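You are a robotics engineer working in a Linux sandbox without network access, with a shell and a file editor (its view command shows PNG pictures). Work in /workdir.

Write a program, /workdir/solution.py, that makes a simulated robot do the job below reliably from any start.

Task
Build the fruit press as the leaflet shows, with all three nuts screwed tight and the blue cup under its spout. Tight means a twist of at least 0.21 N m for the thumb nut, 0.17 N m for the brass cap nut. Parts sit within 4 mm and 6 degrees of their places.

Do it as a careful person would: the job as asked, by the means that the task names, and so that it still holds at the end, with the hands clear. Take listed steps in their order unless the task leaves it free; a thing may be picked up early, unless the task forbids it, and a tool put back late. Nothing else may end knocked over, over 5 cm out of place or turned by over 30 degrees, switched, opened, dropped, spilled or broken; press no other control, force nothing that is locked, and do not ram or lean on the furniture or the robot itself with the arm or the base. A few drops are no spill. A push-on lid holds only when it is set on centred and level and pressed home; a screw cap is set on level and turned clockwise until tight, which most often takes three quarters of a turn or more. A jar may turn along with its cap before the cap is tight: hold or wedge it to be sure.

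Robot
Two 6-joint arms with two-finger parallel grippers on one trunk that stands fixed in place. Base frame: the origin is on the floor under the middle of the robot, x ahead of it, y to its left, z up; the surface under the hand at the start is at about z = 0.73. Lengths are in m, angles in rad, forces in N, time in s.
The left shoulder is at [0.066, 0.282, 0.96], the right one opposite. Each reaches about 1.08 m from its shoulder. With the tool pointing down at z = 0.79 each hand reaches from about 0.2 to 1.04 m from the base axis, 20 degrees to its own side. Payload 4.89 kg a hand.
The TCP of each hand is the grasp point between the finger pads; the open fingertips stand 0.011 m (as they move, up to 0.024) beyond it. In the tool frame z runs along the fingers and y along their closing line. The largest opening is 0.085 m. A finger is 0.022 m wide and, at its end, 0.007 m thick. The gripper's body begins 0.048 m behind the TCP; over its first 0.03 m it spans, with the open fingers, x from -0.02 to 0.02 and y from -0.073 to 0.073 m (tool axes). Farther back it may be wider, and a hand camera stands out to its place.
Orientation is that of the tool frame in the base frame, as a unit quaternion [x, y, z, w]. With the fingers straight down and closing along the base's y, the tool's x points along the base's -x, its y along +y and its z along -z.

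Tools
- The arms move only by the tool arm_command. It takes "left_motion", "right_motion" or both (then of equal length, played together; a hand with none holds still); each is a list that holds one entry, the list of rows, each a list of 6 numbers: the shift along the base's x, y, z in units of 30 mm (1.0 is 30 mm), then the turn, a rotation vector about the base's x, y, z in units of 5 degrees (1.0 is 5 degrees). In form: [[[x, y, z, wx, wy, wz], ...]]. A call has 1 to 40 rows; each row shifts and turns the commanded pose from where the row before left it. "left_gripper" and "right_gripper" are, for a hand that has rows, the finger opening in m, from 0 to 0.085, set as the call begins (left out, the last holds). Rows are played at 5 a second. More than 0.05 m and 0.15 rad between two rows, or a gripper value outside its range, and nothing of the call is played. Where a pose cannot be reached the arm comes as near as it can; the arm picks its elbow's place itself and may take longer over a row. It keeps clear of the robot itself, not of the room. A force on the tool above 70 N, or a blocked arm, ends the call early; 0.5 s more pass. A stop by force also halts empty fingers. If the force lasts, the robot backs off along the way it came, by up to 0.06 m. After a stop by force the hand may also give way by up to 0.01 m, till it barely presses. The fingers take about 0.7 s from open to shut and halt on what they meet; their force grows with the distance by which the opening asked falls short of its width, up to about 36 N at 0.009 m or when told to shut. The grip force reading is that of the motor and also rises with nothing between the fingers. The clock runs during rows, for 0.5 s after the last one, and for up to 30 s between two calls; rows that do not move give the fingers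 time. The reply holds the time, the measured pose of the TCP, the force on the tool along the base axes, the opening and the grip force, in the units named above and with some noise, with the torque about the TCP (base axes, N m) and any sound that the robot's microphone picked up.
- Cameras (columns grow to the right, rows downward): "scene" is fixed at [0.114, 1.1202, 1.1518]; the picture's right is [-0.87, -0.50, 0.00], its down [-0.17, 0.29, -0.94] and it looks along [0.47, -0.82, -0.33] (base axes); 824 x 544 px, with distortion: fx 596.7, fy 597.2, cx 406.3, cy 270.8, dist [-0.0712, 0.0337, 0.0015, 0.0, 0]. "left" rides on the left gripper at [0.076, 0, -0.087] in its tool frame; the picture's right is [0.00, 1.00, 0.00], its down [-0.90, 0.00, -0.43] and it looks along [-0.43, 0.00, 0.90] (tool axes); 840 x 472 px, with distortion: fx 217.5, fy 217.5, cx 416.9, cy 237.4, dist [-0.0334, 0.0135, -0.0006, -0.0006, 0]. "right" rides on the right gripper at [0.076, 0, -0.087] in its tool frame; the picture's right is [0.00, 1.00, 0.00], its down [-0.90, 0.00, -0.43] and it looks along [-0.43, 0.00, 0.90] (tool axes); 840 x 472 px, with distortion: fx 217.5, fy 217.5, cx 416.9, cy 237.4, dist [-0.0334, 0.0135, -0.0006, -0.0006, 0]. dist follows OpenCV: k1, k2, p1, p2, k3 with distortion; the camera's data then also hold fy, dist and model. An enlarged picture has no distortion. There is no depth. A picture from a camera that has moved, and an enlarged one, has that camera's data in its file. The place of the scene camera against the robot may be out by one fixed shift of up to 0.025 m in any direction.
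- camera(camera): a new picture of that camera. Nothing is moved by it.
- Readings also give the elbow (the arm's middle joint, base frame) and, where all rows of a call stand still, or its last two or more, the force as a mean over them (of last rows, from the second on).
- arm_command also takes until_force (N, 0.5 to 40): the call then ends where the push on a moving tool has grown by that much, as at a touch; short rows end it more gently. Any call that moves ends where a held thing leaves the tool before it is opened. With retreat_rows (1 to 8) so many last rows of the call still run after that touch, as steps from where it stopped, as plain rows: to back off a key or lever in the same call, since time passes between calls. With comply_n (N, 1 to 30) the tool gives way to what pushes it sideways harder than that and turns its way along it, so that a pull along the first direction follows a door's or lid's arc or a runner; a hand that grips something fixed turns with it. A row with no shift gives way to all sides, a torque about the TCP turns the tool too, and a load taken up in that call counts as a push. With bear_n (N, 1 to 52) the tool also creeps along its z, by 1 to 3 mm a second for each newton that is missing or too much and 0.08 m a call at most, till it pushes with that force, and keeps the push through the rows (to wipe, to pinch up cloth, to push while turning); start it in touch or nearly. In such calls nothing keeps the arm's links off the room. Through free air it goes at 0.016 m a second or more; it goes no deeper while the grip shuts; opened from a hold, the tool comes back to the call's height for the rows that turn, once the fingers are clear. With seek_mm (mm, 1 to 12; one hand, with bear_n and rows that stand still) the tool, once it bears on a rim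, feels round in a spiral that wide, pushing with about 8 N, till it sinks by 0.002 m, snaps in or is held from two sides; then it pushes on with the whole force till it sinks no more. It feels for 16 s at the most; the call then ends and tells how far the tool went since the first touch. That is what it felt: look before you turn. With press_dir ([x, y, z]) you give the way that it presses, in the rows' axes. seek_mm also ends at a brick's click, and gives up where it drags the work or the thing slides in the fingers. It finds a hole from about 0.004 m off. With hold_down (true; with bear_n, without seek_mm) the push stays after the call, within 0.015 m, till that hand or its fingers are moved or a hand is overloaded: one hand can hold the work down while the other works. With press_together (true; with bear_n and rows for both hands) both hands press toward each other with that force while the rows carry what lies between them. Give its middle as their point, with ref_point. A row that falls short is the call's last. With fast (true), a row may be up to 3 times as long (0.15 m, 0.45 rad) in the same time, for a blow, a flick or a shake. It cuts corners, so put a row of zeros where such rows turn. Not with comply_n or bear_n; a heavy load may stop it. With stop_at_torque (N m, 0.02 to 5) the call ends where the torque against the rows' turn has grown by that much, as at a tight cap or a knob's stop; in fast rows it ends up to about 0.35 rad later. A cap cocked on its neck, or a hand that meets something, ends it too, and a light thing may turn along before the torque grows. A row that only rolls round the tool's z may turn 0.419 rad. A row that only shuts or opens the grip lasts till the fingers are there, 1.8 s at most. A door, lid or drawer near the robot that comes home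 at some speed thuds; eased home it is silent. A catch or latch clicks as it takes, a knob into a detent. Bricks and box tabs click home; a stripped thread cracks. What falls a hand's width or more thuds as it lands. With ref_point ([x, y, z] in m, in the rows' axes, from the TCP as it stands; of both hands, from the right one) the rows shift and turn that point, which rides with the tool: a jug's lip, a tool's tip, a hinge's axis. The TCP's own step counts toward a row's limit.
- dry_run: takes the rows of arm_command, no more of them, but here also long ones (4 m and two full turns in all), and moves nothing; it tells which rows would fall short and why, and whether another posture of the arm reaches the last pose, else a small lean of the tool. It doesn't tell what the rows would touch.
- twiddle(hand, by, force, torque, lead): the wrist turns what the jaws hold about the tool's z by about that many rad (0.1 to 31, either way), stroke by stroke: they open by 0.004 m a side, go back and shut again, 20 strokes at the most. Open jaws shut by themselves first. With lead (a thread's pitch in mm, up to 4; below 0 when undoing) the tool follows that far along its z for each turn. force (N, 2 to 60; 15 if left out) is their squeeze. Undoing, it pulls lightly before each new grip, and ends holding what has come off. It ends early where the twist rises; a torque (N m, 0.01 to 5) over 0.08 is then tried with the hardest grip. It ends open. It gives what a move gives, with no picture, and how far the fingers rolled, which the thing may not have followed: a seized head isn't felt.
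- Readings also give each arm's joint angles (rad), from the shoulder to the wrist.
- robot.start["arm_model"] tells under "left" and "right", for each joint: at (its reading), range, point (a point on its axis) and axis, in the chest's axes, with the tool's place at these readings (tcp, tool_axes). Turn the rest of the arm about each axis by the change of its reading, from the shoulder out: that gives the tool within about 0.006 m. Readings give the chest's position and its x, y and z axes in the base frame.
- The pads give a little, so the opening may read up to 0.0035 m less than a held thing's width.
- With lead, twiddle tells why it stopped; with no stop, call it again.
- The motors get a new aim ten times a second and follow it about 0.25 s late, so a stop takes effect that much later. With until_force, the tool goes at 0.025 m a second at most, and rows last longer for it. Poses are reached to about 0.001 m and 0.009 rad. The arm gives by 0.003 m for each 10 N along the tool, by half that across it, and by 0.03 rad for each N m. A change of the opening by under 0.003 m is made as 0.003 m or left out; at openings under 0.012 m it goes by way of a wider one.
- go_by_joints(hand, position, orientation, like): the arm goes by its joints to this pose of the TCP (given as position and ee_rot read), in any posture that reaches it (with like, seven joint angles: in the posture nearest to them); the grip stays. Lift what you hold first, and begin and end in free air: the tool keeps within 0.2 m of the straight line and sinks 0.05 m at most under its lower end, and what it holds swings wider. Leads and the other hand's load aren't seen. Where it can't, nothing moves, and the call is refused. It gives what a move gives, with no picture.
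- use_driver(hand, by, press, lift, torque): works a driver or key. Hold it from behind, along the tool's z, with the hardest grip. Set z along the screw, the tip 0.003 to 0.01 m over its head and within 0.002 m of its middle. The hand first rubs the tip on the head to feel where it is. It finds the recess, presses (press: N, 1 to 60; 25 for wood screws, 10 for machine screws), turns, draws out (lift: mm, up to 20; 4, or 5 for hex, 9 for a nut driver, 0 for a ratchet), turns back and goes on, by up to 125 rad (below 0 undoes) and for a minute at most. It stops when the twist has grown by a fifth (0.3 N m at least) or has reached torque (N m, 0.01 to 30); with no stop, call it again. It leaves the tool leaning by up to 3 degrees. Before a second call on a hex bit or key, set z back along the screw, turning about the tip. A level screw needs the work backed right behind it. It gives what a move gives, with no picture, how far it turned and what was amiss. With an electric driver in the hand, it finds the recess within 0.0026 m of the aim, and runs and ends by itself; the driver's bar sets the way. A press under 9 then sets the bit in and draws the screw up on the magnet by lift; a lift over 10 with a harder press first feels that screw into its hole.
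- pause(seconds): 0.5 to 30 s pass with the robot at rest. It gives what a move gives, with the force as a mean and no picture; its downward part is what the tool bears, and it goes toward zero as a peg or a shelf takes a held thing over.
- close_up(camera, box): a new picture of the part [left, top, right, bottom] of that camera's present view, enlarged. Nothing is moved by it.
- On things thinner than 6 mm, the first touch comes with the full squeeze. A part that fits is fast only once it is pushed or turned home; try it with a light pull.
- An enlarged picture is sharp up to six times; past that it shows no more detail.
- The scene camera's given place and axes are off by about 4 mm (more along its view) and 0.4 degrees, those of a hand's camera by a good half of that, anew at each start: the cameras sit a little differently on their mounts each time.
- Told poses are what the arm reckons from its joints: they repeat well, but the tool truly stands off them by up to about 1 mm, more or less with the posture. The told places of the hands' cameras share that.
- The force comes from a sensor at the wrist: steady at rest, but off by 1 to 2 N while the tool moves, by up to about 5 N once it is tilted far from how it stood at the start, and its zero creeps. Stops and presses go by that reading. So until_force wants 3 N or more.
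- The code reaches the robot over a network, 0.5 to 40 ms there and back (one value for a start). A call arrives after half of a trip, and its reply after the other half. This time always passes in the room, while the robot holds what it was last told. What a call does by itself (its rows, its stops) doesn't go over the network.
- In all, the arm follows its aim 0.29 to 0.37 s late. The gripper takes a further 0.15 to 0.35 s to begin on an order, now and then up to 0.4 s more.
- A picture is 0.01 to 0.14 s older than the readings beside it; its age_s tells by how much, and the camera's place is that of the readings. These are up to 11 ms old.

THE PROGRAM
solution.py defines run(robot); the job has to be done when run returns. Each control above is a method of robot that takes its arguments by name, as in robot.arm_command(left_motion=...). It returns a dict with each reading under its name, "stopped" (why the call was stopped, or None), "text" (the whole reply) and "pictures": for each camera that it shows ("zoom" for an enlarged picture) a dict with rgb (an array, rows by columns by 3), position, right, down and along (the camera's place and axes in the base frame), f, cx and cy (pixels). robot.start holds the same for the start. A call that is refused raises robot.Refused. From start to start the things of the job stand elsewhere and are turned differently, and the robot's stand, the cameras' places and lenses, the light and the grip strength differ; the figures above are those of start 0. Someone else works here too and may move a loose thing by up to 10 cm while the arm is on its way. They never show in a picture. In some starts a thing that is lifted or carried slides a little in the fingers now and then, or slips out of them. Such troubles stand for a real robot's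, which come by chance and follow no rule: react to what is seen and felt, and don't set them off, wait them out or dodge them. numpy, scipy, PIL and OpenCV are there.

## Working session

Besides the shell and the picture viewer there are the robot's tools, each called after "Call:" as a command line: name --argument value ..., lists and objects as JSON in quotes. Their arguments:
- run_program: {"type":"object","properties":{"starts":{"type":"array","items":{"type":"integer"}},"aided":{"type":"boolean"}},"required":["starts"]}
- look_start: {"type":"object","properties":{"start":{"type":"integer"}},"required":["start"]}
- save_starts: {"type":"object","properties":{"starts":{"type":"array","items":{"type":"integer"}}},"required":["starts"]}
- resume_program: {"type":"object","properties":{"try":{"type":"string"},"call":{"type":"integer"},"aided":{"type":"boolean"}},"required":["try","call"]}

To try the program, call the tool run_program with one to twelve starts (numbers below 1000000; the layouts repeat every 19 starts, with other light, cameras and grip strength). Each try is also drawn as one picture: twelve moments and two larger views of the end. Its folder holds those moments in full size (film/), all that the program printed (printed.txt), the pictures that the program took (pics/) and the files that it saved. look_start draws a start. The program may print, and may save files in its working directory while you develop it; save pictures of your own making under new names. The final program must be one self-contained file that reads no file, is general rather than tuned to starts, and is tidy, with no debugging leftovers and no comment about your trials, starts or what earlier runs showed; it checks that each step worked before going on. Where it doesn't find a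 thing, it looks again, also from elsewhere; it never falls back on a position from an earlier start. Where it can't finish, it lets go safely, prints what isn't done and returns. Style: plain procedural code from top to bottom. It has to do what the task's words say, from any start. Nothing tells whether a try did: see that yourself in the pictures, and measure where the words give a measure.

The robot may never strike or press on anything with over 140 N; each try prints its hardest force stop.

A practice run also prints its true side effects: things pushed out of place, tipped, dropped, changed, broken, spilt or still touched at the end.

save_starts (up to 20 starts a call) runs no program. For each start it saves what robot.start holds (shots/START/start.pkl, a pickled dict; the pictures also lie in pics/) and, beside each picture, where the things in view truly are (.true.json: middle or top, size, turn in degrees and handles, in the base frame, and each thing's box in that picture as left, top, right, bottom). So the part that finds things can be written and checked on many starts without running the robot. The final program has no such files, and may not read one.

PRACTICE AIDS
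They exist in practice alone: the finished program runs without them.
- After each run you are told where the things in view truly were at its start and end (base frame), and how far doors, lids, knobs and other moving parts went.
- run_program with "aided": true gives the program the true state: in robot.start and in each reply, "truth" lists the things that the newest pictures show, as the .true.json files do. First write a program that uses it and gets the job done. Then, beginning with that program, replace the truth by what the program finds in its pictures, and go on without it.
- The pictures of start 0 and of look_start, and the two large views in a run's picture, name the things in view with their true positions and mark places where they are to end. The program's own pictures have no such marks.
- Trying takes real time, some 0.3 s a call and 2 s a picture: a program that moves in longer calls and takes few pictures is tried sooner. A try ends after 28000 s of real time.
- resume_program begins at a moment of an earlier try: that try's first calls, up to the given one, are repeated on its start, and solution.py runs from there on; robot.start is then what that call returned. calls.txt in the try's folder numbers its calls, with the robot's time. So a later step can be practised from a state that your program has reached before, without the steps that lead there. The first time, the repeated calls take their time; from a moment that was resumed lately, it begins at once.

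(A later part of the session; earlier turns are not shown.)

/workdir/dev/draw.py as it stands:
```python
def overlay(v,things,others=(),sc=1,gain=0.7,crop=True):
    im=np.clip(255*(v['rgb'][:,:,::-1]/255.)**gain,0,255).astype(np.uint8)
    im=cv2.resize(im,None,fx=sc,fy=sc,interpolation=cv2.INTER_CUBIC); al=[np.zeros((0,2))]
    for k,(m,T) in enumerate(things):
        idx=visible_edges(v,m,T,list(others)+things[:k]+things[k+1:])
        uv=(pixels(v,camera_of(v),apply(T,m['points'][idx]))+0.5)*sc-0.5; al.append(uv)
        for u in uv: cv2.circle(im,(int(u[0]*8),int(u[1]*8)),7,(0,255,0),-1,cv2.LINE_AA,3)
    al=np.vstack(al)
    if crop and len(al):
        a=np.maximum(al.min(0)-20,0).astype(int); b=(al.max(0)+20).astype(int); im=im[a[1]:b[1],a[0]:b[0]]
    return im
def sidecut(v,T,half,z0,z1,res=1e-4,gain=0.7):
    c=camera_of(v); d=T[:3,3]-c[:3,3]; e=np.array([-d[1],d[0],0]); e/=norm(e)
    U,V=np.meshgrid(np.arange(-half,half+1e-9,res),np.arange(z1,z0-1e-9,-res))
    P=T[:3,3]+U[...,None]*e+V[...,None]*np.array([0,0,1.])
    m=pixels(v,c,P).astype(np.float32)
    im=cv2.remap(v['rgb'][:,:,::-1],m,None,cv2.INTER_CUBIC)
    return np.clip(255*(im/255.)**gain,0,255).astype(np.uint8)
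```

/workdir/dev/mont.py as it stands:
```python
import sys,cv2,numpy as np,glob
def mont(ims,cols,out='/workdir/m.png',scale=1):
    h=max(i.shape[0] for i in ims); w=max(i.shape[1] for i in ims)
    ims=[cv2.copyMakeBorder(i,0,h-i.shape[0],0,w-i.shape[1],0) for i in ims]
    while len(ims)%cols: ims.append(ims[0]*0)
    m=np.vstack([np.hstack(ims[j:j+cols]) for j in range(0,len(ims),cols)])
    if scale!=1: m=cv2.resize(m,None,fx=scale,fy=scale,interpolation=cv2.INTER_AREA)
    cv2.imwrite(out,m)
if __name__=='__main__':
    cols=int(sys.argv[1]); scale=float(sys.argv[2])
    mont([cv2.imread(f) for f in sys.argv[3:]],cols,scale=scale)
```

```bash
cd /workdir; cat src/45_motion* src/40_room*; cat dev/x_steps.py dev/hooks.py
```

```text
# ---------------------------------------------------------------- moving and looking

STILL = [0.0] * 6


def call(control, **arguments):
    reply = getattr(STATE["robot"], control)(**arguments)
    READINGS.update(reply)
    return reply


def tool(hand):
    T = frame(READINGS[hand + "_position"])
    T[:3, :3] = Rotation.from_quat(READINGS[hand + "_ee_rot"]).as_matrix()
    return T


def opening(hand):
    return float(np.clip(READINGS[hand + "_width"], 0, OPEN))


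def squeezed(name):
    """The opening that is asked for to hold this part; the thin cup gets less than the full squeeze."""
    return 0.052 if name == "cup" else 0.0


def pointing_down(hand, position, roll=0.0):
    return frame(position, heading(hand, np.array(position)) + roll) @ DOWN


def rows_between(start, goal, pace):
    shift, turn = (goal - start)[:3, 3], turn_between(start, goal)
    count = int(max(norm(shift) / pace, norm(turn) / 0.145)) + 1
    return [[float(v) for v in np.r_[shift / 0.03, turn / np.radians(5)] / count]] * count


def play(hand, rows, width=None, **options):
    """Plays the rows, keeps track of the commanded pose, and returns the reason if they were stopped."""
    if width is not None:
        options[hand + "_gripper"] = float(width)
    for k in range(0, len(rows), 40):
        stopped = call("arm_command", **{hand + "_motion": [rows[k:k + 40]]}, **options)["stopped"]
        steps = np.array(rows[k:k + 40]) * np.repeat([0.03, np.radians(5)], 3)
        if stopped:
            way = steps[:, :3].sum(0)
            steps *= (tool(hand) - AIM[hand])[:3, 3] @ way / max(way @ way, 1e-9)
        for step in steps:
            AIM[hand] = frame(AIM[hand][:3, 3]) @ twist(step) @ frame(-AIM[hand][:3, 3]) @ AIM[hand]
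        free = norm(READINGS[hand + "_wrist_force"]) < 6
        if norm((tool(hand) - AIM[hand])[:3, 3]) > 0.002 or norm(turn_between(tool(hand), AIM[hand])) > 0.02:
            AIM[hand] = tool(hand) if stopped or free else AIM[hand]
        elif free and not stopped and steps.any():
            AIM[hand][:3, 3] += (tool(hand) - AIM[hand])[:3, 3] / 2
        if hand in HELD and ("left the tool" in (stopped or "") or opening(hand) < squeezed(HELD[hand][0]) + 0.0008):
            name, hold = HELD.pop(hand)
            LOST[name] = (tool(hand) @ hold)[:2, 3]
            raise Setback(f"the {kind_of(name)} is not in the fingers any more")
        if "blocked" in (stopped or ""):
            STATE["wary"] = min(STATE["wary"] + 0.01, 0.02)
        if stopped:
            return stopped
    return None


def glide(hand, goal, pace=0.02, **options):
    """Goes straight to the goal, by at most pace a row."""
    return play(hand, rows_between(AIM[hand], goal, pace) + [STILL] * (1 + ("until_force" in options)), **options)


def rise(hand, height, pace=0.02):
    return glide(hand, shifted(AIM[hand], dz=height), pace)


def set_fingers(hand, width):
    play(hand, [STILL] * 2, width)


def travel(hand, goal, width=None):
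    """Goes over everything to the goal, where the fingers have this opening."""
    if width is not None and width < opening(hand) - 0.002:
        set_fingers(hand, width)
    start = AIM[hand]
    poses = route(hand, start, goal, opening(hand), HELD.get(hand))
    if poses is None:
        via = pointing_down(hand, BASE[hand] + (0.42, -0.15 * SIDE[hand], 0.2))
        legs = [route(hand, a, b, opening(hand), HELD.get(hand)) for a, b in ((start, via), (via, goal))]
        if not all(legs):
            raise Setback(f"the {hand} arm has no way there")
        poses = legs[0] + legs[1]
    rows = rows_between(start, poses[0], 0.035) + [STILL] * int(poses[0][2, 3] > start[2, 3] + 0.02)
    for a, b in zip(poses, poses[1:]):
        rows += rows_between(a, b, 0.048)
    rows += [STILL] * int(poses[-1][2, 3] > goal[2, 3] + 0.02) + rows_between(poses[-1], goal, 0.035) + [STILL] * 2
    stopped = play(hand, rows)
    if not stopped and norm((tool(hand) - goal)[:3, 3]) > 0.002:
        stopped = glide(hand, goal)
    if stopped or norm((tool(hand) - goal)[:3, 3]) > 0.006:
        raise Setback(f"the {hand} arm was held up on its way")
    if width is not None and width > opening(hand) + 0.002:
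        set_fingers(hand, width)


def park(hand):
    home = pointing_down(hand, BASE[hand] + (0.34, 0.24 * SIDE[hand], 0.18))
    if apart(tool(hand), home) > 0.02:
        travel(hand, home)


def take_turn(hand):
    """Gets the other arm out of this one's way."""
    park(HANDS[hand == "left"])


def as_view(hand, picture):
    told = frame(picture["position"])
    told[:3, :3] = Rotation.from_matrix(np.c_[picture["right"], picture["down"], picture["along"]]).as_matrix()
    fingers = [(hand_shape(round(opening(hand) * 1000)), tool(hand))]
    return dict(picture, told=told, hand=hand, blurred={}, fields={}, fingers=fingers)


def look(hand, points):
    """A picture by the hand's camera, enlarged round these points."""
    size = np.array(LENS[hand]["rgb"].shape[1::-1], float)
    uv = pixels(LENS[hand], tool(hand) @ CAMERA[hand] @ MOUNT[hand], points)
    low, high = np.clip(uv.min(0) - 10, 0, size), np.clip(uv.max(0) + 10, 0, size)
    half = size * np.clip(((high - low) / size).max(), 1 / 6, 1) / 2
    middle = np.clip((low + high) / 2, half, size - half)
    box = [int(round(v)) for v in np.r_[middle - half, middle + half]]
    return as_view(hand, call("close_up", camera=hand, box=box)["pictures"]["zoom"])


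def look_at(hand, name, T):
    return look(hand, corners_of(name, T))


def around(point, radius, height=0.0):
    return point + rod(radius, 0, height, sides=12)


def look_over(hand, spot, radius, height=0.33, roll=None, aside=(0, 0), foot=0.0):
    """A picture of what stands on the level foot within radius of the spot, from as nearly above it as the arm gets."""
    take_turn(hand)
    heights = height_map(0.015)
    toward_base = (BASE[hand][:2] - spot) / norm(BASE[hand][:2] - spot)
    for back in np.arange(0, 0.25, 0.04):
        for lift in (0, 0.05, 0.1, 0.15):
            eye = np.r_[spot + aside + back * toward_base, STATE["table"] + foot + height + lift]
            T = frame(eye, 0 if roll is None else heading(hand, eye) + roll) @ frame((0.045, 0, 0)) @ DOWN
            if headroom(hand, T, OPEN, heights, HELD.get(hand)) > 0.015:
                travel(hand, T, None if hand in HELD else OPEN)
                return look(hand, around(np.r_[spot, STATE["table"] + foot], radius, 0.06))
    raise Setback("a place is out of the arm's sight")


def feel_down(hand, depth, force=4.0):
    """Lowers the hand gently by up to depth and tells whether it touched."""
    return bool(glide(hand, shifted(AIM[hand], dz=-depth), 0.002, until_force=force))


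def begin(robot):
    for record in (STATE, READINGS, WORLD, HELD, HOME, LOST, BUILT):
        record.clear()
    STATE.update(robot=robot, table=0.73, wary=0.0)
    READINGS.update(robot.start)
    for hand in HANDS:
        AIM[hand] = tool(hand)
        BASE[hand] = np.add(robot.start["chest position"], robot.start["arm_model"][hand]["point"][0])
        LENS[hand] = as_view(hand, robot.start["pictures"][hand])
        CAMERA[hand] = inv(tool(hand)) @ LENS[hand]["told"]
        MOUNT[hand] = np.eye(4)
        colours = LENS[hand]["rgb"].reshape(-1, 3)
        white = np.median(colours[colours[:, 2] >= np.percentile(colours[:, 2], 92)], 0)
        BALANCE[hand] = (white.mean() / white).astype(np.float32)


# ---------------------------------------------------------------- room for the arms

DOWN = np.diag([-1.0, 1.0, -1.0, 1.0])
MAP_CELL, MAP_CORNER, MAP_SIZE = 0.002, np.array([0.0, -0.8]), (600, 900)
UPPER_ARM, FOREARM, LINK_RADIUS = 0.425, 0.392, 0.064
BALL = lathe([(np.sin(a), -np.cos(a)) for a in (0.15, 0.4, 0.65, 0.9, 1.15, 1.5)], sides=17)


def cells(points):
    """Rows and columns of these points on the maps."""
    column, row = np.clip(np.round((points[:, :2] - MAP_CORNER) / MAP_CELL), 0, np.subtract(MAP_SIZE, 1)).T
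    return row.astype(np.int32), column.astype(np.int32)


def disc(radius):
    return cv2.getStructuringElement(cv2.MORPH_ELLIPSE, (2 * round(radius / MAP_CELL) + 1,) * 2)


def height_map(margin, *without):
    """The top of everything that is known to stand on the table, widened by margin."""
    things = tuple((name, T.tobytes()) for name, T in WORLD.items() if name not in without)
    return drawn_map(things, STATE["table"], margin)


@lru_cache(12)
def drawn_map(things, table, margin):
    heights = np.full(MAP_SIZE[::-1], table, np.float32)
    solids = [apply(np.frombuffer(T).reshape(4, 4), solid) for name, T in things for solid in model_of(name)["solids"]]
    for corners in sorted(solids, key=lambda c: c[:, 2].max()):
        cv2.fillConvexPoly(heights, cv2.convexHull(np.c_[cells(corners)[::-1]]), float(corners[:, 2].max()))
    return cv2.dilate(heights, disc(margin))


@lru_cache(None)
def hand_points(width_mm):
    """Points all over the surface of the gripper and its camera, in the tool frame."""
    points = []
    for model in (hand_shape(width_mm), CAMERA_BODY):
        for corners, (planes, _, _) in zip(model["solids"], model["bodies"]):
            axes = [np.linspace(a, b, int((b - a) / 0.005) + 2) for a, b in zip(corners.min(0), corners.max(0))]
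            grid = np.stack(np.meshgrid(*axes), -1).reshape(-1, 3)
            depth = -(grid @ planes[:, :3].T + planes[:, 3]).max(1)
            points += [corners, grid[(depth > -1e-6) & (depth < 0.003)]]
    return np.vstack(points)


def heading(hand, point):
    """The direction of the arm's plane while its wrist is over this point."""
    d = point[:2] - BASE[hand][:2]
    return np.arctan2(d[1], d[0]) + SIDE[hand] * np.arcsin(min(1, 0.134 / norm(d)))


def posture(hand, T):
    """The tool's lean (a rotation vector) and roll, both against the arm's heading."""
    M = frame(yaw=-heading(hand, T[:3, 3] - 0.242 * T[:3, 2])) @ T @ DOWN
    return turn_between(frame(yaw=yaw_of(M)), M), yaw_of(M)


def arm_points(hand, T, spare=0.003):
    """Points on the underside of wrist and forearm, or None if the pose is not within reach with this to spare."""
    centre = T[:3, 3] - 0.242 * T[:3, 2]
    ahead, left, up = frame(yaw=heading(hand, centre))[:3, :3].T
    axis = np.cross(T[:3, 2], left)
    inner = centre - 0.1 * axis / norm(axis)
    outer = inner + 0.127 * SIDE[hand] * left
    r, h = (outer - BASE[hand]) @ ahead, (outer - BASE[hand]) @ up
    span = np.hypot(r, h)
    lean, roll = posture(hand, T)
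    if not 0.16 < span < UPPER_ARM + FOREARM - spare or abs(roll) > 2.9 - norm(lean) / 2:
        return None
    if any(norm((T[:3, 3] - base)[:2]) < (0.23 if side == hand else 0.34) for side, base in BASE.items()):
        return None
    rise = np.arctan2(h, r) + np.arccos((UPPER_ARM ** 2 + span ** 2 - FOREARM ** 2) / (2 * UPPER_ARM * span))
    elbow = BASE[hand] + UPPER_ARM * (np.cos(rise) * ahead + np.sin(rise) * up)
    line = np.vstack([np.linspace(centre, inner, 8), np.linspace(inner, outer, 10)]
                     + [np.linspace(outer, elbow, 28) + out * SIDE[hand] * left for out in (-0.01, 0.02)])
    return (line[:, None] + BALL * (LINK_RADIUS + STATE["wary"])).reshape(-1, 3)


def headroom(hand, T, width, heights, load=None):
    """The least height of arm, hand and load (name, pose in the tool) over the map; -inf if out of reach."""
    arm = arm_points(hand, T)
    if arm is None:
        return -np.inf
    points = [arm, apply(T, hand_points(round(width * 1000)))]
    if load:
        points.append(apply(T @ load[1], np.vstack([model_of(load[0])[key] for key in ("points", "corners")])))
    points = np.vstack(points)
    return (points[:, 2] - heights[cells(points)]).min()


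def poses_between(hand, start, goal):
    """Poses along the straight line, with the roll kept inside the wrist's range."""
    (lean0, roll0), (lean1, roll1) = posture(hand, start), posture(hand, goal)
    wrist0, wrist1 = (T[:3, 3] - 0.242 * T[:3, 2] for T in (start, goal))
    turn = abs(roll1 - roll0 + heading(hand, wrist1) - heading(hand, wrist0)) + norm(lean1 - lean0)
    count = int(max(apart(start, goal) / 0.035, turn / 0.125)) + 1
    return [frame(start[:3, 3] + s * (goal - start)[:3, 3], heading(hand, wrist0 + s * (wrist1 - wrist0)))
            @ twist(np.r_[0, 0, 0, lean0 + s * (lean1 - lean0)]) @ frame(yaw=roll0 + s * (roll1 - roll0)) @ DOWN
            for s in np.linspace(0, 1, count + 1)]


def route(hand, start, goal, width, load=None, margins=(0.024, 0.018, 0.012)):
    """Poses that rise from start, pass over everything and end straight above goal; None if there are none."""
    line = poses_between(hand, start, goal)
    for margin in margins:
        heights = height_map(margin)
        lifts = np.zeros(len(line))
        for _ in range(2):
            lifts += [np.clip(1.5 * margin - 0.011 - headroom(hand, shifted(T, dz=dz), width, heights, load), 0, 1)
                      for T, dz in zip(line, lifts)]
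        least = lifts + [T[2, 3] for T in line]
        z = np.minimum(np.maximum.accumulate(least), np.maximum.accumulate(least[::-1])[::-1])
        z = np.maximum(z, np.maximum(np.r_[z[1:], 0], np.r_[0, z[:-1]]))
        choices = [[shifted(T, dz=height - T[2, 3]) for height in np.linspace(high, low, 6)]
                   for T, high, low in zip(line, z, least)]
        poses = [next((T for T in choice if arm_points(hand, T) is not None), None) for choice in choices]
        if all(T is not None for T in poses):
            return poses
    return None

_RECORDS = ('READINGS', 'AIM', 'BASE', 'LENS', 'BALANCE', 'CAMERA', 'MOUNT', 'WORLD', 'HELD', 'HOME', 'LOST', 'BUILT')
def _save(k):
    d = {n: globals()[n] for n in _RECORDS if n != 'READINGS'}; d['LENS'] = {h: strip(v) for h, v in LENS.items()}
    d['STATE'] = {a: b for a, b in STATE.items() if a != 'robot'}; d['N'] = _N[0]
    _pk.dump(d, open('state%s.pkl' % (k if isinstance(k, str) else '%02d' % k), 'wb'))
    if not isinstance(k, str): note('STEP', k, 'after call', _N[0], 'real', round(_time.time() - _T0))
_note = note
def note(*a):
    _note(*a)
    if a and isinstance(a[0], str) and a[0] == 'SETBACK': _save('S%d' % _N[0])
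def run(robot):
    cfg = _json.load(open('/workdir/dev/cfg.json')); first = 0
    try:
        if 'arm_model' in robot.start and robot.start['time'] < 0.1:
            begin(robot); assert persist(survey)
            for n, T in WORLD.items():
                if 'holder' not in n and n[:5] != 'stave': note(n, np.round(T[:3, 3], 4).tolist(), np.degrees(yaw_of(T)))
            note('table', STATE['table'] * 1000, *[_mm(np.eye(4), MOUNT[h]) for h in HANDS])
            _save('C'); assert persist(clear_cup_place)
        else:
            first = cfg['first']; d = _pk.load(open('/workdir/runs/%s/state%s.pkl' % (cfg['from'], cfg.get('state', '%02d' % first)), 'rb'))
            for n in _RECORDS[1:-1]: globals()[n].update(d.get(n, {}))
            BUILT.update(d['BUILT'] if isinstance(d['BUILT'], dict) else {n: {'pan': 'stand', 'cup': 'stand', 'floor': 'pan', 'crossbar': 'stand'}.get(n, 'floor' if kind_of(n) in ('stave', 'hoop', 'plunger') else 'crossbar') for n in d['BUILT']}); STATE.update(dict(wary=0.0, leftward=2), **d['STATE'], robot=robot); READINGS.update(robot.start); _N[0] = d['N']
            for h in HANDS:
                LENS[h].setdefault('fields', {})
                if norm((AIM[h] - tool(h))[:3, 3]) > 0.0015: AIM[h] = tool(h)
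        exec(cfg.get('pre', ''), globals()); k = first - 1
        for k, step in list(enumerate(leaflet_steps()))[first:cfg['last'] + 1]:
            _save(k)
            if not persist(install, *step):
                note('GIVEUP', k, step[0]); print('GIVEUP', k)
                for hand in HANDS: withdraw(hand)
                return
        _save(k + 1)
        if cfg['last'] >= 19:
            note('DONE', persist(check_cup))
            for hand in HANDS: withdraw(hand)
        if cfg.get('post'): exec(open('/workdir/dev/' + cfg['post']).read(), globals())
    except Exception:
        note('FAIL', _tb.format_exc())


# ================= dev hooks
import pickle as _pk, time as _time, os as _os, json as _json, traceback as _tb
_LOG = open('log.txt', 'w', buffering=1)
_N = [0]
_T0 = _time.time()
def note(*a):
    if a and isinstance(a[0], str) and a[0] == '  identified':
        m, f, r, v = a[-1]; a = a[:-1]; _pk.dump(dict(name=a[1], middle=m, foot=f, rough=r, views=[strip(x) for x in v], WORLD=dict(WORLD), MOUNT=dict(MOUNT), BALANCE=dict(BALANCE), table=STATE['table']), open('close%04d.pkl' % _N[0], 'wb'))
    t = ' '.join(str(np.round(x, 2) if isinstance(x, (float, np.floating, np.ndarray)) else x) for x in a)
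    _LOG.write(' ' + t.strip() if t.startswith('      resid') else '\n' + t); _LOG.flush()
def _mm(A, B):
    return '[%.1f %.1f %.1f | %.1f %.1f %.1f]' % tuple(np.r_[(B - A)[:3, 3] * 1000, np.degrees(turn_between(A, B))])
_call = call
def call(control, **a):
    r = _call(control, **a); _N[0] += 1
    if control not in ('close_up', 'camera'):
        h = a.get('hand') or ('left' if 'left_motion' in a else 'right')
        o = {k: (round(v, 4) if isinstance(v, float) else v) for k, v in a.items() if 'motion' not in k}
        note('    #%d %.0fs %s %s n=%d' % (_N[0], r['time'], control[:3], h[0], len(a.get(h + '_motion', [[]])[0])), o or '', r[h + '_position'], 'F', r[h + '_wrist_force'], 'w', str(r[h + '_width']), str(r[h + '_gripper_force']), (r['stopped'] or '').replace('the force on the tool changed by as much as was asked', 'TOUCH').split('; the commanded')[0][:260],
             *[l for l in r['text'].split('\n') if 'sound' in l or 'hear' in l or (control == 'twiddle' and not l.startswith(('left_', 'right_', 'chest', 'time', 'left j', 'right j')))])
    return r
exec(open('/workdir/dev/draw.py').read())
def keep(tag, views, things, others=()):
    _os.makedirs('ov', exist_ok=True)
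    for k, v in enumerate(views):
        cv2.imwrite('ov/%04d_%s_%d.jpg' % (_N[0], tag.replace(' ', ''), k), overlay(v, list(things), others, crop=False), [1, 85])
def strip(v):
    return dict(v, blurred={}, fields={})
```

```bash
cd /workdir; ls runs | tail -30; ls runs/044_start63 runs/044_start63/film; ls runs/044_start63/ov | grep -i hoop; ls pics | head -50
```

```text
038_start26
038_start29
038_start33
038_start4
039_start43
040_start58
041_start58
042_start58
043_start0
043_start13
043_start20
043_start22
043_start30
043_start4
044_start57
044_start59
044_start60
044_start62
044_start63
044_start65
044_start66
044_start68
044_start69
044_start71
044_start73
044_start77
045_start63
046_start63
047_start63
048_start63
runs/044_start63:
calls.txt
close0341.pkl
close0457.pkl
film
film.png
log.txt
ov
pics
printed.txt
solution.py
state00.pkl
state01.pkl
state02.pkl
state03.pkl
state04.pkl
state05.pkl
state06.pkl
state07.pkl
state08.pkl
state09.pkl
state10.pkl
state11.pkl
state12.pkl
state13.pkl
stateC.pkl
stateS328.pkl
stateS357.pkl
stateS444.pkl
stateS509.pkl

runs/044_start63/film:
00_0s.png
01_43s.png
02_88s.png
03_135s.png
04_194s.png
05_242s.png
06_341s.png
07_422s.png
08_582s.png
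09_839s.png
10_950s.png
11_1108s.png
0312_mhoop_0.jpg
0312_mhoop_1.jpg
0318_holdhoop_0.jpg
0320_sethoop_0.jpg
0320_sethoop_1.jpg
0328_mhoop_0.jpg
0328_mhoop_1.jpg
0335_widehoop_0.jpg
0335_widehoop_1.jpg
0335_widehoop_2.jpg
0341_closehoop_0.jpg
0341_closehoop_1.jpg
0341_closehoop_2.jpg
0346_mhoop_0.jpg
0346_mhoop_1.jpg
0352_holdhoop_0.jpg
0354_sethoop_0.jpg
0354_sethoop_1.jpg
0364_widehoop_0.jpg
0364_widehoop_1.jpg
0364_widehoop_2.jpg
0370_widehoop_0.jpg
0370_widehoop_1.jpg
0370_widehoop_2.jpg
0378_widehoop_0.jpg
0378_widehoop_1.jpg
0378_widehoop_2.jpg
0385_widehoop_0.jpg
0385_widehoop_1.jpg
0385_widehoop_2.jpg
0391_widehoop_0.jpg
0391_widehoop_1.jpg
0391_widehoop_2.jpg
0397_widehoop_0.jpg
0397_widehoop_1.jpg
0397_widehoop_2.jpg
0403_widehoop_0.jpg
0403_widehoop_1.jpg
0403_widehoop_2.jpg
0410_widehoop_0.jpg
0410_widehoop_1.jpg
0410_widehoop_2.jpg
0417_widehoop_0.jpg
0417_widehoop_1.jpg
0417_widehoop_2.jpg
0424_widehoop_0.jpg
0424_widehoop_1.jpg
0424_widehoop_2.jpg
0431_widehoop_0.jpg
0431_widehoop_1.jpg
0431_widehoop_2.jpg
0437_widehoop_0.jpg
0437_widehoop_1.jpg
0437_widehoop_2.jpg
0444_widehoop_0.jpg
0444_widehoop_1.jpg
0444_widehoop_2.jpg
0451_widehoop_0.jpg
0451_widehoop_1.jpg
0451_widehoop_2.jpg
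0457_closehoop_0.jpg
0457_closehoop_1.jpg
0457_closehoop_2.jpg
0463_mhoop_0.jpg
0463_mhoop_1.jpg
0469_holdhoop_0.jpg
0471_sethoop_0.jpg
0471_sethoop_1.jpg
0476_holdhoop_0.jpg
0478_sethoop_0.jpg
0478_sethoop_1.jpg
0483_holdhoop_0.jpg
0485_sethoop_0.jpg
0485_sethoop_1.jpg
0490_holdhoop_0.jpg
0492_sethoop_0.jpg
0492_sethoop_1.jpg
0497_holdhoop_0.jpg
0499_sethoop_0.jpg
0499_sethoop_1.jpg
0504_holdhoop_0.jpg
0506_sethoop_0.jpg
0506_sethoop_1.jpg
```

View /workdir/start0/pics/000_scene.png

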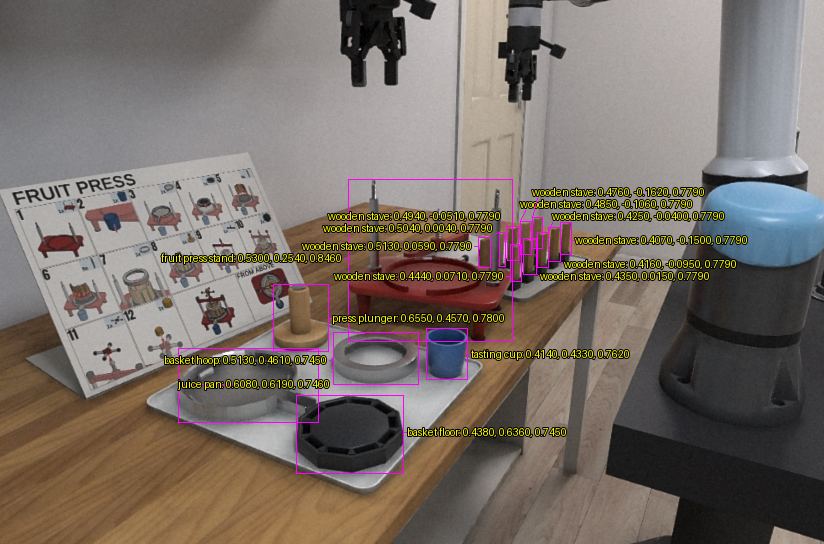

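```bash
cd /workdir; ls pics shots | head -60; ls runs | head -20; ls runs/001*/ runs/001*/pics | head -50
```

```text
pics:

shots:
0
1
10
11
12
13
14
15
16
17
18
2
3
4
5
6
7
8
9
002_start0
003_start4
004_start4
005_start4
006_start17
007_start17
008_start17
009_start0
009_start1
009_start13
010_start17
011_start17
012_start17
013_start17
014_start17
015_start17
016_start17
017_start17
018_start17
019_start17ls: cannot access 'runs/001*/': No such file or directory
ls: cannot access 'runs/001*/pics': No such file or directory
```

```bash
cd /workdir; W=330 bash dev/lg.sh '044_start63' 'STEP 13' 40; cat dev/lg.sh; cat dev/mem.txt | head -50
```

```text
STEP 13 after call 307 real 585
== hoop left call 307 rolls -0.13 -0.85
#308 521s l n=20  [0.5324,0.5453,0.8519] F [0.8,0.2,1.0] w 0.0215 0.0 
#309 522s l n=2 g0.026 [0.5324,0.5453,0.8519] F [0.7,0.1,1.4] w 0.0257 0.0 
#311 524s l n=7  [0.5514,0.4777,0.8013] F [0.5,0.1,1.3] w 0.0257 0.0 
measured hoop [0.1 0.2 0.0 | 0.3 -0.2 -0.0] 0.55 z 5.01
levelled [0.1 0.2 -0.1 | 0.0 0.0 -0.0] 0.54
#313 526s l n=2  [0.5507,0.4778,0.7842] F [0.4,-0.2,1.8] w 0.0257 0.0 
#314 528s l n=6 u4 [0.5512,0.4789,0.7687] F [0.5,0.6,1.3] w 0.0257 0.1 
at grip [-0.2 0.7 -0.3 | -0.6 0.8 -0.3]
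#315 529s l n=2 g0.0 [0.5511,0.4789,0.7687] F [0.0,0.5,1.3] w 0.0168 42.5 
#316 531s l n=5  [0.5516,0.4783,0.7989] F [0.1,0.4,-1.2] w 0.0168 42.9 
#317 536s l n=21  [0.6574,0.233,0.9569] F [0.9,0.6,0.5] w 0.0168 42.9 
hold [-0.6 0.7 0.1 | -0.6 -0.7 -0.0] 0.73 0.73 0.73
support stand [-0.2 0.0 0.0 | 0.0 0.0 0.0] 0.66
#321 538s l n=2  [0.6589,0.2309,0.9433] F [0.2,0.9,0.0] w 0.0168 42.6 
#322 539s l n=2  [0.6593,0.2312,0.9357] F [0.4,0.3,0.0] w 0.0168 42.8 
#323 541s l n=12 u4 [0.6591,0.2317,0.9244] F [1.2,1.7,-0.1] w 0.0168 43.1 @7 TOUCH
down [0.5 0.5 10.0 | 0.8 0.6 -0.2]
#324 542s l n=2 g0.026 [0.659,0.2314,0.9244] F [0.7,0.2,0.8] w 0.0261 0.0 
#325 544s l n=5  [0.6594,0.2312,0.9569] F [0.3,0.2,0.4] w 0.0261 0.0 
#327 546s l n=7  [0.7147,0.2729,1.0068] F [0.3,0.0,1.2] w 0.0261 0.0 
measured hoop [-5.7 -1.4 -2.0 | -9.3 -6.2 -0.0] 0.23 z 149.01
SETBACK the hoop is not where it should be call 328
#329 549s l n=12  [0.6595,0.2023,1.0297] F [0.7,0.5,1.0] w 0.0261 0.0 
#330 551s l n=2 g0.085 [0.6595,0.2022,1.0297] F [0.7,0.6,0.8] w 0.085 0.0 
#332 553s l n=7  [0.63,0.292,1.0297] F [0.5,0.0,1.0] w 0.085 0.1 
#334 556s l n=10  [0.6302,0.112,1.0299] F [0.2,0.4,0.7] w 0.085 0.1 
#336 582s l n=7  [0.6605,0.2073,1.0466] F [0.2,0.1,1.0] w 0.085 0.0 
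#338 584s l n=7  [0.6307,0.2971,1.0464] F [0.3,-0.2,0.7] w 0.085 0.1 
#340 586s l n=10  [0.6305,0.1172,1.0467] F [0.3,1.1,0.9] w 0.085 0.0 
identified hoop 0.50 t5 0.32 t176 0.14 t164
found again hoop [615.21 206.76 888.73] 4.62
== hoop left call 341 rolls -0.07 -0.72
#342 609s l n=2 g0.026 [0.6305,0.1172,1.0467] F [0.6,1.1,0.9] w 0.0257 0.1 
#343 611s l n=8  [0.6214,0.2285,1.0033] F [0.6,0.7,0.8] w 0.0257 0.0 
#345 613s l n=7  [0.6031,0.1608,0.959] F [0.2,0.5,0.8] w 0.0257 0.1 
measured hoop [-0.2 0.1 0.2 | -0.0 0.0 0.0] 0.71 z 158.92
#347 615s l n=2  [0.6025,0.1601,0.9472] F [0.5,0.7,0.5] w 0.0257 0.0 
#348 617s l n=6 u4 [0.6021,0.1593,0.9314] F [0.4,0.2,0.9] w 0.0257 0.2 
at grip [-0.2 0.5 -0.7 | 0.2 0.9 -0.4]
#!/bin/bash
# lg.sh RUNGLOB [from-regex [lines [filter]]]
d=$(ls -d /workdir/runs/$1* | tail -1)
sed -e 's/stopped in row \([0-9]*\) ([a-z]* hand): /@\1 /' -e "s/{'\(left\|right\)_gripper': \([0-9.]*\)}/g\2/" -e "s/{'until_force': \([0-9]*\)}/u\1/" -e 's/^ *//' -e 's/, /,/g' -e 's/ arm / /' $d/log.txt | grep -E "${4:-.}" | grep -E -m1 -A${3:-40} "${2:-.}" | cut -c1-${W:-170}
14:21:42 Mem: 3984 242 3839 13 54 3742 1 0.00 0.00 0.00 2/127 4865
14:22:12 Mem: 3984 242 3839 13 54 3742 1 0.00 0.00 0.00 1/127 4874
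14:22:42 Mem: 3984 695 3227 13 281 3288 9 0.40 0.08 0.03 6/147 4917
14:23:12 Mem: 3984 680 3235 13 288 3303 11 0.68 0.20 0.07 2/152 4933
14:23:42 Mem: 3984 932 2966 13 306 3052 17 1.06 0.35 0.12 1/167 4967
14:24:12 Mem: 3984 1045 2827 13 333 2939 17 1.01 0.40 0.15 10/166 4975
14:24:42 Mem: 3984 1097 2773 13 335 2887 17 2.41 0.81 0.29 9/166 4982
14:25:12 Mem: 3984 1145 2688 13 372 2839 17 3.30 1.18 0.43 4/166 4989
14:25:42 Mem: 3984 1075 2730 13 401 2909 17 2.54 1.19 0.46 3/168 4998
14:26:12 Mem: 3984 1073 2720 13 413 2911 17 1.73 1.12 0.46 2/169 5006
14:26:42 Mem: 3984 1027 2741 13 440 2957 17 1.26 1.06 0.46 3/170 5014
14:27:12 Mem: 3984 1069 2681 13 457 2915 17 1.08 1.03 0.47 2/170 5021
14:27:42 Mem: 3984 1097 2634 13 477 2887 17 0.94 0.99 0.47 2/170 5028
14:28:12 Mem: 3984 1090 2635 13 483 2894 17 1.08 1.03 0.50 1/170 5035
14:28:42 Mem: 3984 1002 2702 13 505 2982 15 0.99 1.01 0.51 3/162 5042
14:29:12 Mem: 3984 831 2853 13 525 3153 13 1.06 1.02 0.53 2/160 5073
14:29:42 Mem: 3984 767 2925 13 517 3217 11 0.78 0.96 0.53 3/155 5092
14:30:12 Mem: 3984 801 2888 13 520 3183 11 0.61 0.90 0.52 2/155 5099
14:30:42 Mem: 3984 768 2905 13 536 3216 11 0.58 0.86 0.52 3/154 5106
14:31:12 Mem: 3984 779 2922 13 509 3205 11 0.84 0.89 0.54 3/154 5114
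14:31:42 Mem: 3984 777 2925 13 508 3207 11 1.32 1.00 0.59 3/153 5121
14:32:12 Mem: 3984 772 2922 13 515 3212 11 1.19 1.00 0.60 2/154 5129
14:32:42 Mem: 3984 809 2870 13 531 3175 11 1.06 0.98 0.61 3/154 5136
14:33:12 Mem: 3984 863 2827 13 520 3121 11 0.85 0.94 0.61 5/154 5143
14:33:42 Mem: 3984 760 2918 13 532 3223 11 1.03 0.96 0.63 1/155 5151
14:34:12 Mem: 3984 788 2877 13 546 3195 11 1.11 0.98 0.65 2/155 5158
14:34:42 Mem: 3984 797 2852 13 562 3187 11 1.09 1.00 0.66 3/155 5165
14:35:12 Mem: 3984 791 2863 13 556 3192 11 0.85 0.95 0.66 2/155 5172
14:35:43 Mem: 3984 813 2832 13 567 3171 11 1.08 1.00 0.68 2/155 5179
14:36:13 Mem: 3984 695 2933 13 583 3288 10 0.96 0.98 0.69 2/150 5186
14:36:43 Mem: 3984 702 2913 13 597 3282 9 0.83 0.95 0.69 3/150 5206
14:37:13 Mem: 3984 684 2978 13 550 3300 9 0.87 0.94 0.69 1/150 5213
14:37:43 Mem: 3984 680 2977 13 555 3304 9 0.81 0.92 0.69 1/150 5220
14:38:13 Mem: 3984 693 2955 13 563 3290 9 0.75 0.89 0.69 3/150 5227
14:38:43 Mem: 3984 685 2953 13 575 3299 9 0.70 0.87 0.69 1/150 5234
14:39:13 Mem: 3984 765 2922 13 525 3219 9 0.62 0.84 0.68 2/150 5241
14:39:43 Mem: 3984 626 3050 13 536 3358 8 0.79 0.85 0.69 2/146 5248
14:40:13 Mem: 3984 505 3161 13 546 3479 6 0.54 0.79 0.68 2/141 5267
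14:40:43 Mem: 3984 480 3182 13 550 3504 5 0.32 0.71 0.65 2/140 5286
14:41:13 Mem: 3984 482 3336 13 394 3502 5 0.20 0.64 0.63 2/140 5293
14:41:43 Mem: 3984 517 3307 13 388 3467 5 0.12 0.58 0.61 2/138 5300
14:42:13 Mem: 3984 519 3299 13 394 3464 5 0.07 0.52 0.59 1/137 5307
14:42:43 Mem: 3984 492 3324 13 396 3492 5 0.04 0.47 0.57 1/137 5314
14:43:13 Mem: 3984 510 3354 13 348 3474 5 0.02 0.42 0.55 2/137 5321
14:43:43 Mem: 3984 483 3425 13 304 3501 5 0.01 0.38 0.53 1/136 5328
14:44:13 Mem: 3984 502 3401 13 309 3482 5 0.01 0.34 0.51 2/136 5335
14:44:43 Mem: 3984 512 3388 13 312 3472 5 0.00 0.31 0.50 1/137 5343
14:45:13 Mem: 3984 387 3545 13 280 3597 4 0.06 0.29 0.48 2/133 5350
14:45:43 Mem: 3984 384 3554 13 273 3599 3 0.04 0.26 0.47 2/133 5370
14:46:13 Mem: 3984 385 3553 13 273 3598 3 0.02 0.24 0.45 1/132 5377
```

```bash
cd /workdir; python dev/mont.py 2 1.0 runs/044_start63/ov/0328_mhoop_0.jpg runs/044_start63/ov/0328_mhoop_1.jpg runs/044_start63/ov/0346_mhoop_0.jpg runs/044_start63/ov/0346_mhoop_1.jpg; ls runs/044_start63/pics | sed -n '150,175p'; ls runs/002_start0/pics
```

```text
229_zoom.png
230_zoom.json
230_zoom.png
231_zoom.json
231_zoom.png
237_zoom.json
237_zoom.png
240_zoom.json
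240_zoom.png
242_zoom.json
242_zoom.png
244_zoom.json
244_zoom.png
251_zoom.json
251_zoom.png
252_zoom.json
252_zoom.png
253_zoom.json
253_zoom.png
259_zoom.json
259_zoom.png
261_zoom.json
261_zoom.png
263_zoom.json
263_zoom.png
265_zoom.json
000_left.json
000_left.png
000_right.json
000_right.png
000_scene.json
000_scene.png
001_zoom.json
001_zoom.png
002_zoom.json
002_zoom.png
003_zoom.json
003_zoom.png
004_zoom.json
004_zoom.png
005_zoom.json
005_zoom.png
006_zoom.json
006_zoom.png
007_zoom.json
007_zoom.png
008_zoom.json
008_zoom.png
```

View /workdir/m.png

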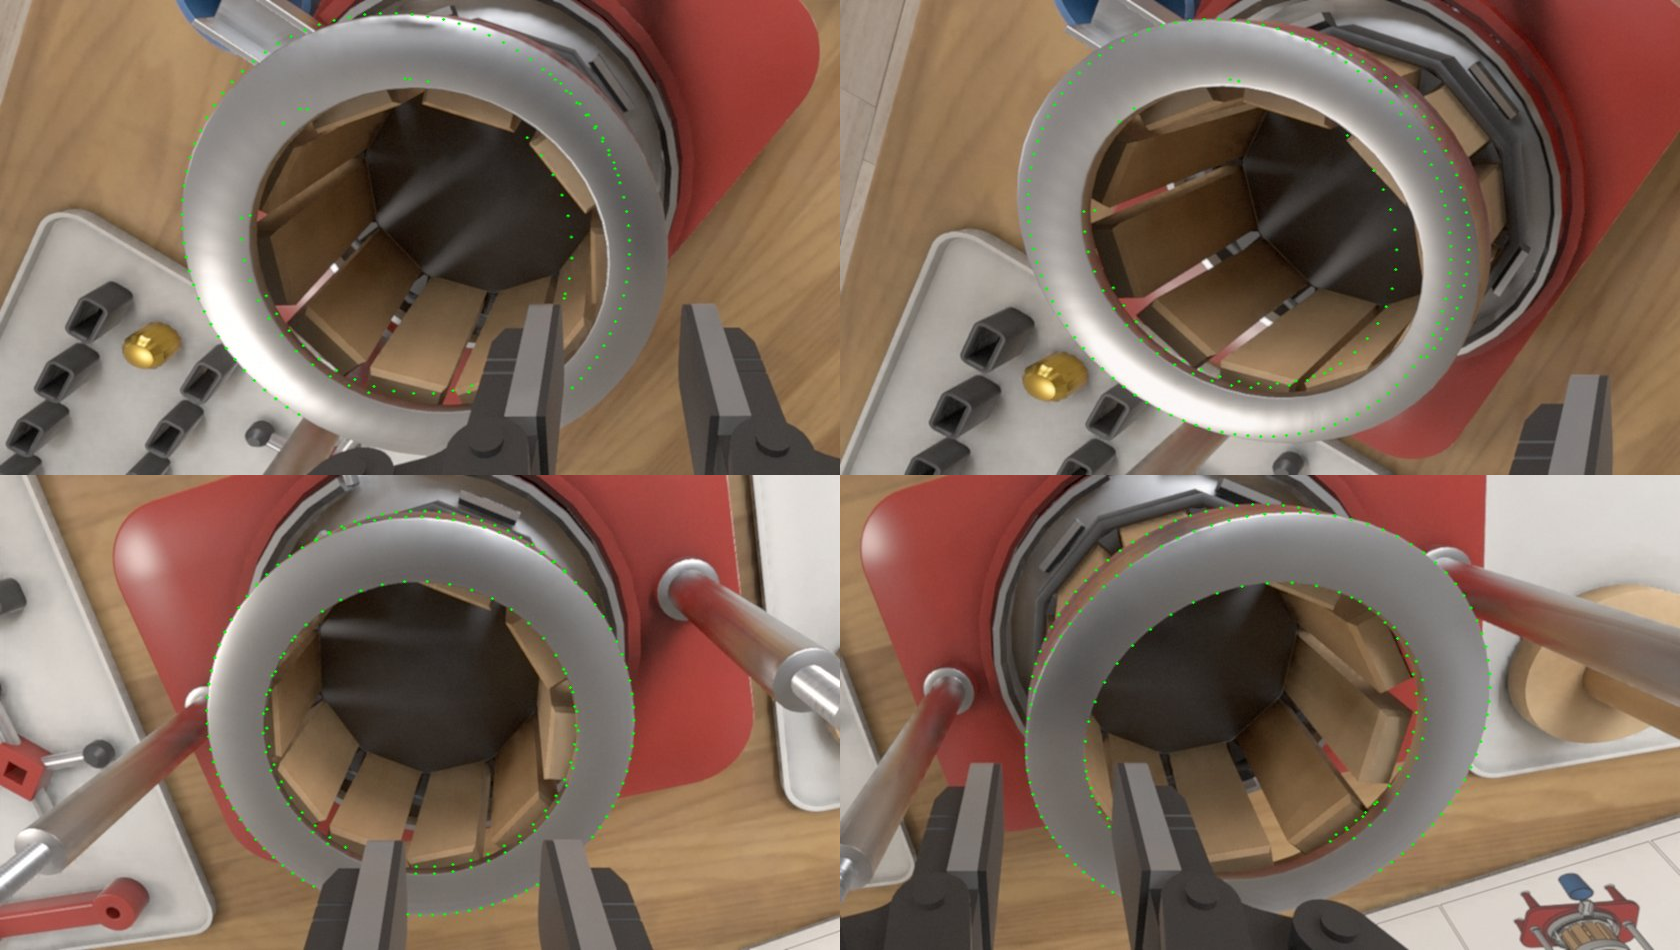

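```bash
cd /workdir; cat dev/p_h3.py; echo ------; cat dev/p_h2.py; W=200 bash dev/lg.sh 047 . 70 | cut -c1-160 | tail -60
```

```text
exec(open('/workdir/dev/p_h0.py').read())
sn = [n for n in WORLD if kind_of(n) == 'stave' and n not in BUILT][0]
S = WORLD[sn]; STATE.update(roll=0, leftward=2)
hand = 'left'; travel(hand, pointing_down(hand, S[:3, 3] + (0.03, 0, 0.16)), 0.026)
S = measure(hand, sn, S, viewpoints(hand, sn, AIM[hand])[::-1])
def hoop_at(r, z, flip=0, b=0): return S @ at(degrees=flip) @ at(0, -r, 88 - z, b)
best = None
for flip in (0, 180):
    for b in (40, -40):
        w = plan(hand, 'hoop', WORLD['hoop'], [hoop_at(49.6, 0, flip, b)], 0.017)
        if w and (best is None or w[0] < best[0][0]): best = (w, flip, b)
w, flip, b = best; pick(hand, 'hoop', w[1], w[2]); rise(hand, 0.03, 0.008)
carry(hand, hoop_at(49.6, -22, flip, b)); hold = HELD[hand][1]
def stave_now():
    v = [look_at(hand, sn, S)]; oth = scenery(sn) + [(model_of('hoop'), tool(hand) @ hold)]
    T, q = refit(v, model_of(sn), S, FREE, oth); keep('st', v, [(model_of(sn), T)], oth); return T, q

out = []
for db in np.arange(0, 19.6, 1.5):
    r = 50.8; bb = b + np.sign(b) * db
    glide(hand, hoop_at(r, -4, flip, bb) @ inv(hold), 0.004)
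    s = glide(hand, hoop_at(r, 13, flip, bb) @ inv(hold), 0.0015, until_force=3)
    P = apply(inv(tool(hand) @ hold), apply(S, (0, 0, 0.088))) * 1000
    note('probe', db, 'r', norm(P[:2]), 'z', P[2], bool(s))
    glide(hand, hoop_at(r, -8, flip, bb) @ inv(hold), 0.003)
    if s:
        T, q = stave_now(); note('probe stave', _mm(S, T), q)
        if T[2, 3] > S[2, 3] + 0.003: break
rise(hand, 0.02)
st = leaflet_steps()[13]; goals = [WORLD['floor'] @ at(z=HOOP_SEAT) @ t for t in turns(10)]
G = goals[ranked(hand, 'hoop', goals, inv(hold), 0.04)[0][1]]
carry(hand, shifted(G, dz=0.042)); sight_support(hand, 'floor', inv(WORLD['floor']) @ G); G[:2, 3] = WORLD['floor'][:2, 3]
hold = HELD[hand][1]
glide(hand, shifted(G @ inv(hold), dz=0.025)); glide(hand, shifted(G @ inv(hold), dz=0.018), 0.003)
s = glide(hand, shifted(G @ inv(hold), dz=0.003), 0.001, until_force=3)
note('probe basket', _mm(G, tool(hand) @ hold), bool(s))
let_go(hand); report(hand, G)
------
exec(open('/workdir/dev/p_h0.py').read())
hand, G = take_hoop()
carry(hand, shifted(G, dz=0.042)); hold = HELD[hand][1]
s = wobble(hand, G); note('wobble', bool(s), _mm(G, tool(hand) @ hold))
s = glide(hand, shifted(G @ inv(hold), dz=0.007), 0.002, until_force=5); note('level', bool(s), _mm(G, tool(hand) @ hold))
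s = glide(hand, shifted(G @ inv(hold), dz=0.0), 0.001, until_force=3); note('lower', bool(s), _mm(G, tool(hand) @ hold))
let_go(hand); report(hand, G)
STEP 12 after call 287 real 307
#288 489s l n=19  [0.5576,-0.2591,0.8948] F [0.9,0.0,0.9] w 0.0215 0.0 
#289 491s l n=2 g0.026 [0.5576,-0.2591,0.8948] F [0.6,0.4,0.9] w 0.0257 0.0 
#291 493s l n=7  [0.6065,-0.2094,0.945] F [0.3,0.4,1.0] w 0.0257 0.2 
measured stave 0 [0.9 0.8 0.3 | 0.4 -0.1 0.1] 0.74 z 5.32
levelled [0.7 0.3 0.4 | 0.0 0.0 0.1] 0.73
#293 501s l n=30  [0.5337,0.5458,0.8508] F [0.1,-0.4,0.7] w 0.0257 0.1 
#295 503s l n=7  [0.5516,0.4782,0.8011] F [0.4,0.6,1.4] w 0.0257 0.1 
measured hoop [0.1 0.3 0.1 | 0.3 -0.1 0.0] 0.56 z 5.07
levelled [0.1 0.2 -0.0 | 0.0 0.0 0.0] 0.54
#297 504s l n=2  [0.5516,0.4782,0.7837] F [0.1,0.2,1.7] w 0.0257 0.2 
#298 506s l n=6 u4 [0.5515,0.4781,0.7694] F [0.4,0.6,1.3] w 0.0257 0.1 
at grip [0.1 -0.2 0.4 | 0.3 0.7 -0.5]
#299 508s l n=2 g0.0 [0.5514,0.4782,0.7695] F [0.8,0.8,1.3] w 0.0168 43.2 
#300 509s l n=5  [0.5512,0.4784,0.7989] F [0.4,0.3,-0.8] w 0.0168 42.4 
#301 516s l n=32  [0.5221,-0.2233,0.8804] F [0.5,1.1,-0.1] w 0.0168 42.9 
hold [-0.8 0.6 0.2 | -0.7 -0.3 -0.0] 0.63 0.63 0.63
#303 518s l n=6  [0.5247,-0.2245,0.8614] F [0.1,0.5,0.2] w 0.0168 42.4 
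#304 519s pau r n=0 {'seconds': 0.6} [0.3998,-0.6604,1.1399] F [-0.2,0.0,-0.1] w 0.0605 0.0 
#305 524s l n=21 u3 [0.525,-0.2241,0.8424] F [0.8,0.6,0.0] w 0.0168 42.4 
#306 525s pau r n=0 {'seconds': 0.6} [0.3998,-0.6604,1.1399] F [-0.5,0.0,0.1] w 0.0605 0.0 
probe 47 r 47.16 z 15.54 False [-0.03  0.5   0.3 ]
#307 528s l n=11  [0.5249,-0.2248,0.8693] F [0.6,0.1,-0.7] w 0.0168 42.5 
probe stave [-0.0 -0.1 0.0 | -0.1 0.4 -0.0] 0.62
#309 530s l n=3  [0.524,-0.2244,0.8618] F [0.2,0.4,-0.1] w 0.0168 43.0 
#310 531s pau r n=0 {'seconds': 0.6} [0.3998,-0.6604,1.1399] F [-0.2,0.3,0.1] w 0.0605 0.1 
#311 536s l n=21 u3 [0.5236,-0.2245,0.8427] F [0.1,0.5,0.0] w 0.0168 42.6 
#312 537s pau r n=0 {'seconds': 0.6} [0.3998,-0.6604,1.1399] F [-0.2,0.2,0.1] w 0.0605 0.0 
probe 48.3 r 48.52 z 15.24 False [ 0.11 -0.19 -0.2 ]
#313 540s l n=11  [0.5238,-0.2242,0.8693] F [0.1,0.3,-0.6] w 0.0168 42.1 
probe stave [-0.2 -0.1 -0.0 | -0.3 0.6 -0.1] 0.56
#315 541s l n=3  [0.5221,-0.2249,0.8615] F [0.3,-0.1,0.1] w 0.0168 42.7 
#316 542s pau r n=0 {'seconds': 0.6} [0.3998,-0.6604,1.1399] F [-0.2,0.2,0.1] w 0.0605 0.1 
#317 547s l n=21 u3 [0.5223,-0.2255,0.8429] F [0.2,0.8,0.1] w 0.0168 42.9 
#318 548s pau r n=0 {'seconds': 0.6} [0.3998,-0.6604,1.1399] F [-0.2,0.0,0.0] w 0.0605 0.1 
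probe 49.6 r 49.76 z 15.04 False [-0.81  0.15  0.1 ]
#319 550s l n=10  [0.5226,-0.2255,0.8698] F [0.2,0.4,-0.8] w 0.0168 43.2 
probe stave [-0.4 -0.2 -0.0 | -0.3 0.6 -0.1] 0.59
#321 552s l n=4  [0.5214,-0.2249,0.8617] F [0.2,0.5,-0.1] w 0.0168 42.5 
#322 553s pau r n=0 {'seconds': 0.6} [0.3998,-0.6604,1.1399] F [-0.2,0.2,0.1] w 0.0605 0.0 
#323 558s l n=21 u3 [0.5217,-0.2245,0.8428] F [0.6,0.3,0.3] w 0.0168 42.9 
#324 559s pau r n=0 {'seconds': 0.6} [0.3998,-0.6604,1.1399] F [-0.3,0.1,0.0] w 0.0605 0.1 
probe 50.3 r 50.42 z 15.14 False [-0.11  0.19  0.2 ]
#325 562s l n=11  [0.5213,-0.2247,0.8702] F [0.2,0.1,-0.8] w 0.0168 42.8 
probe stave [-0.7 0.5 -0.3 | -1.0 0.4 -0.0] 0.55
#327 564s l n=4  [0.5207,-0.2244,0.8617] F [0.8,0.2,0.3] w 0.0168 42.6 
#328 565s pau r n=0 {'seconds': 0.6} [0.3998,-0.6604,1.1399] F [-0.1,0.2,0.0] w 0.0605 0.1 
#329 570s l n=21 u3 [0.521,-0.2248,0.8427] F [0.5,0.6,0.0] w 0.0168 43.0 
#330 571s pau r n=0 {'seconds': 0.6} [0.3997,-0.6604,1.1399] F [-0.2,0.3,-0.1] w 0.0605 0.1 
probe 51 r 51.09 z 15.24 False [-0.5   0.07 -0.3 ]
#331 574s l n=11  [0.5205,-0.2246,0.8696] F [0.7,0.4,-0.7] w 0.0168 42.6 
probe stave [0.3 -1.1 0.6 | 0.6 1.1 -1.6] 0.5
#333 575s l n=3  [0.52,-0.2256,0.8616] F [0.6,0.5,0.2] w 0.0168 42.4 
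#334 576s pau r n=0 {'seconds': 0.6} [0.3998,-0.6604,1.1399] F [-0.3,0.2,0.1] w 0.0605 0.1 
#335 581s l n=21 u3 [0.5196,-0.2248,0.8429] F [0.0,0.6,0.5] w 0.0168 42.5 
#336 582s pau r n=0 {'seconds': 0.6} [0.3998,-0.6604,1.1399] F [0.0,0.1,0.0] w 0.0605 0.1 
probe 52 r 52.49 z 15.04 False [-0.19 -0.21 -0.2 ]
#337 585s l n=10  [0.5201,-0.2246,0.8701] F [0.1,0.7,-0.7] w 0.0168 42.8 
probe stave [-0.3 -0.4 0.1 | 0.1 0.2 -0.3] 0.42
```

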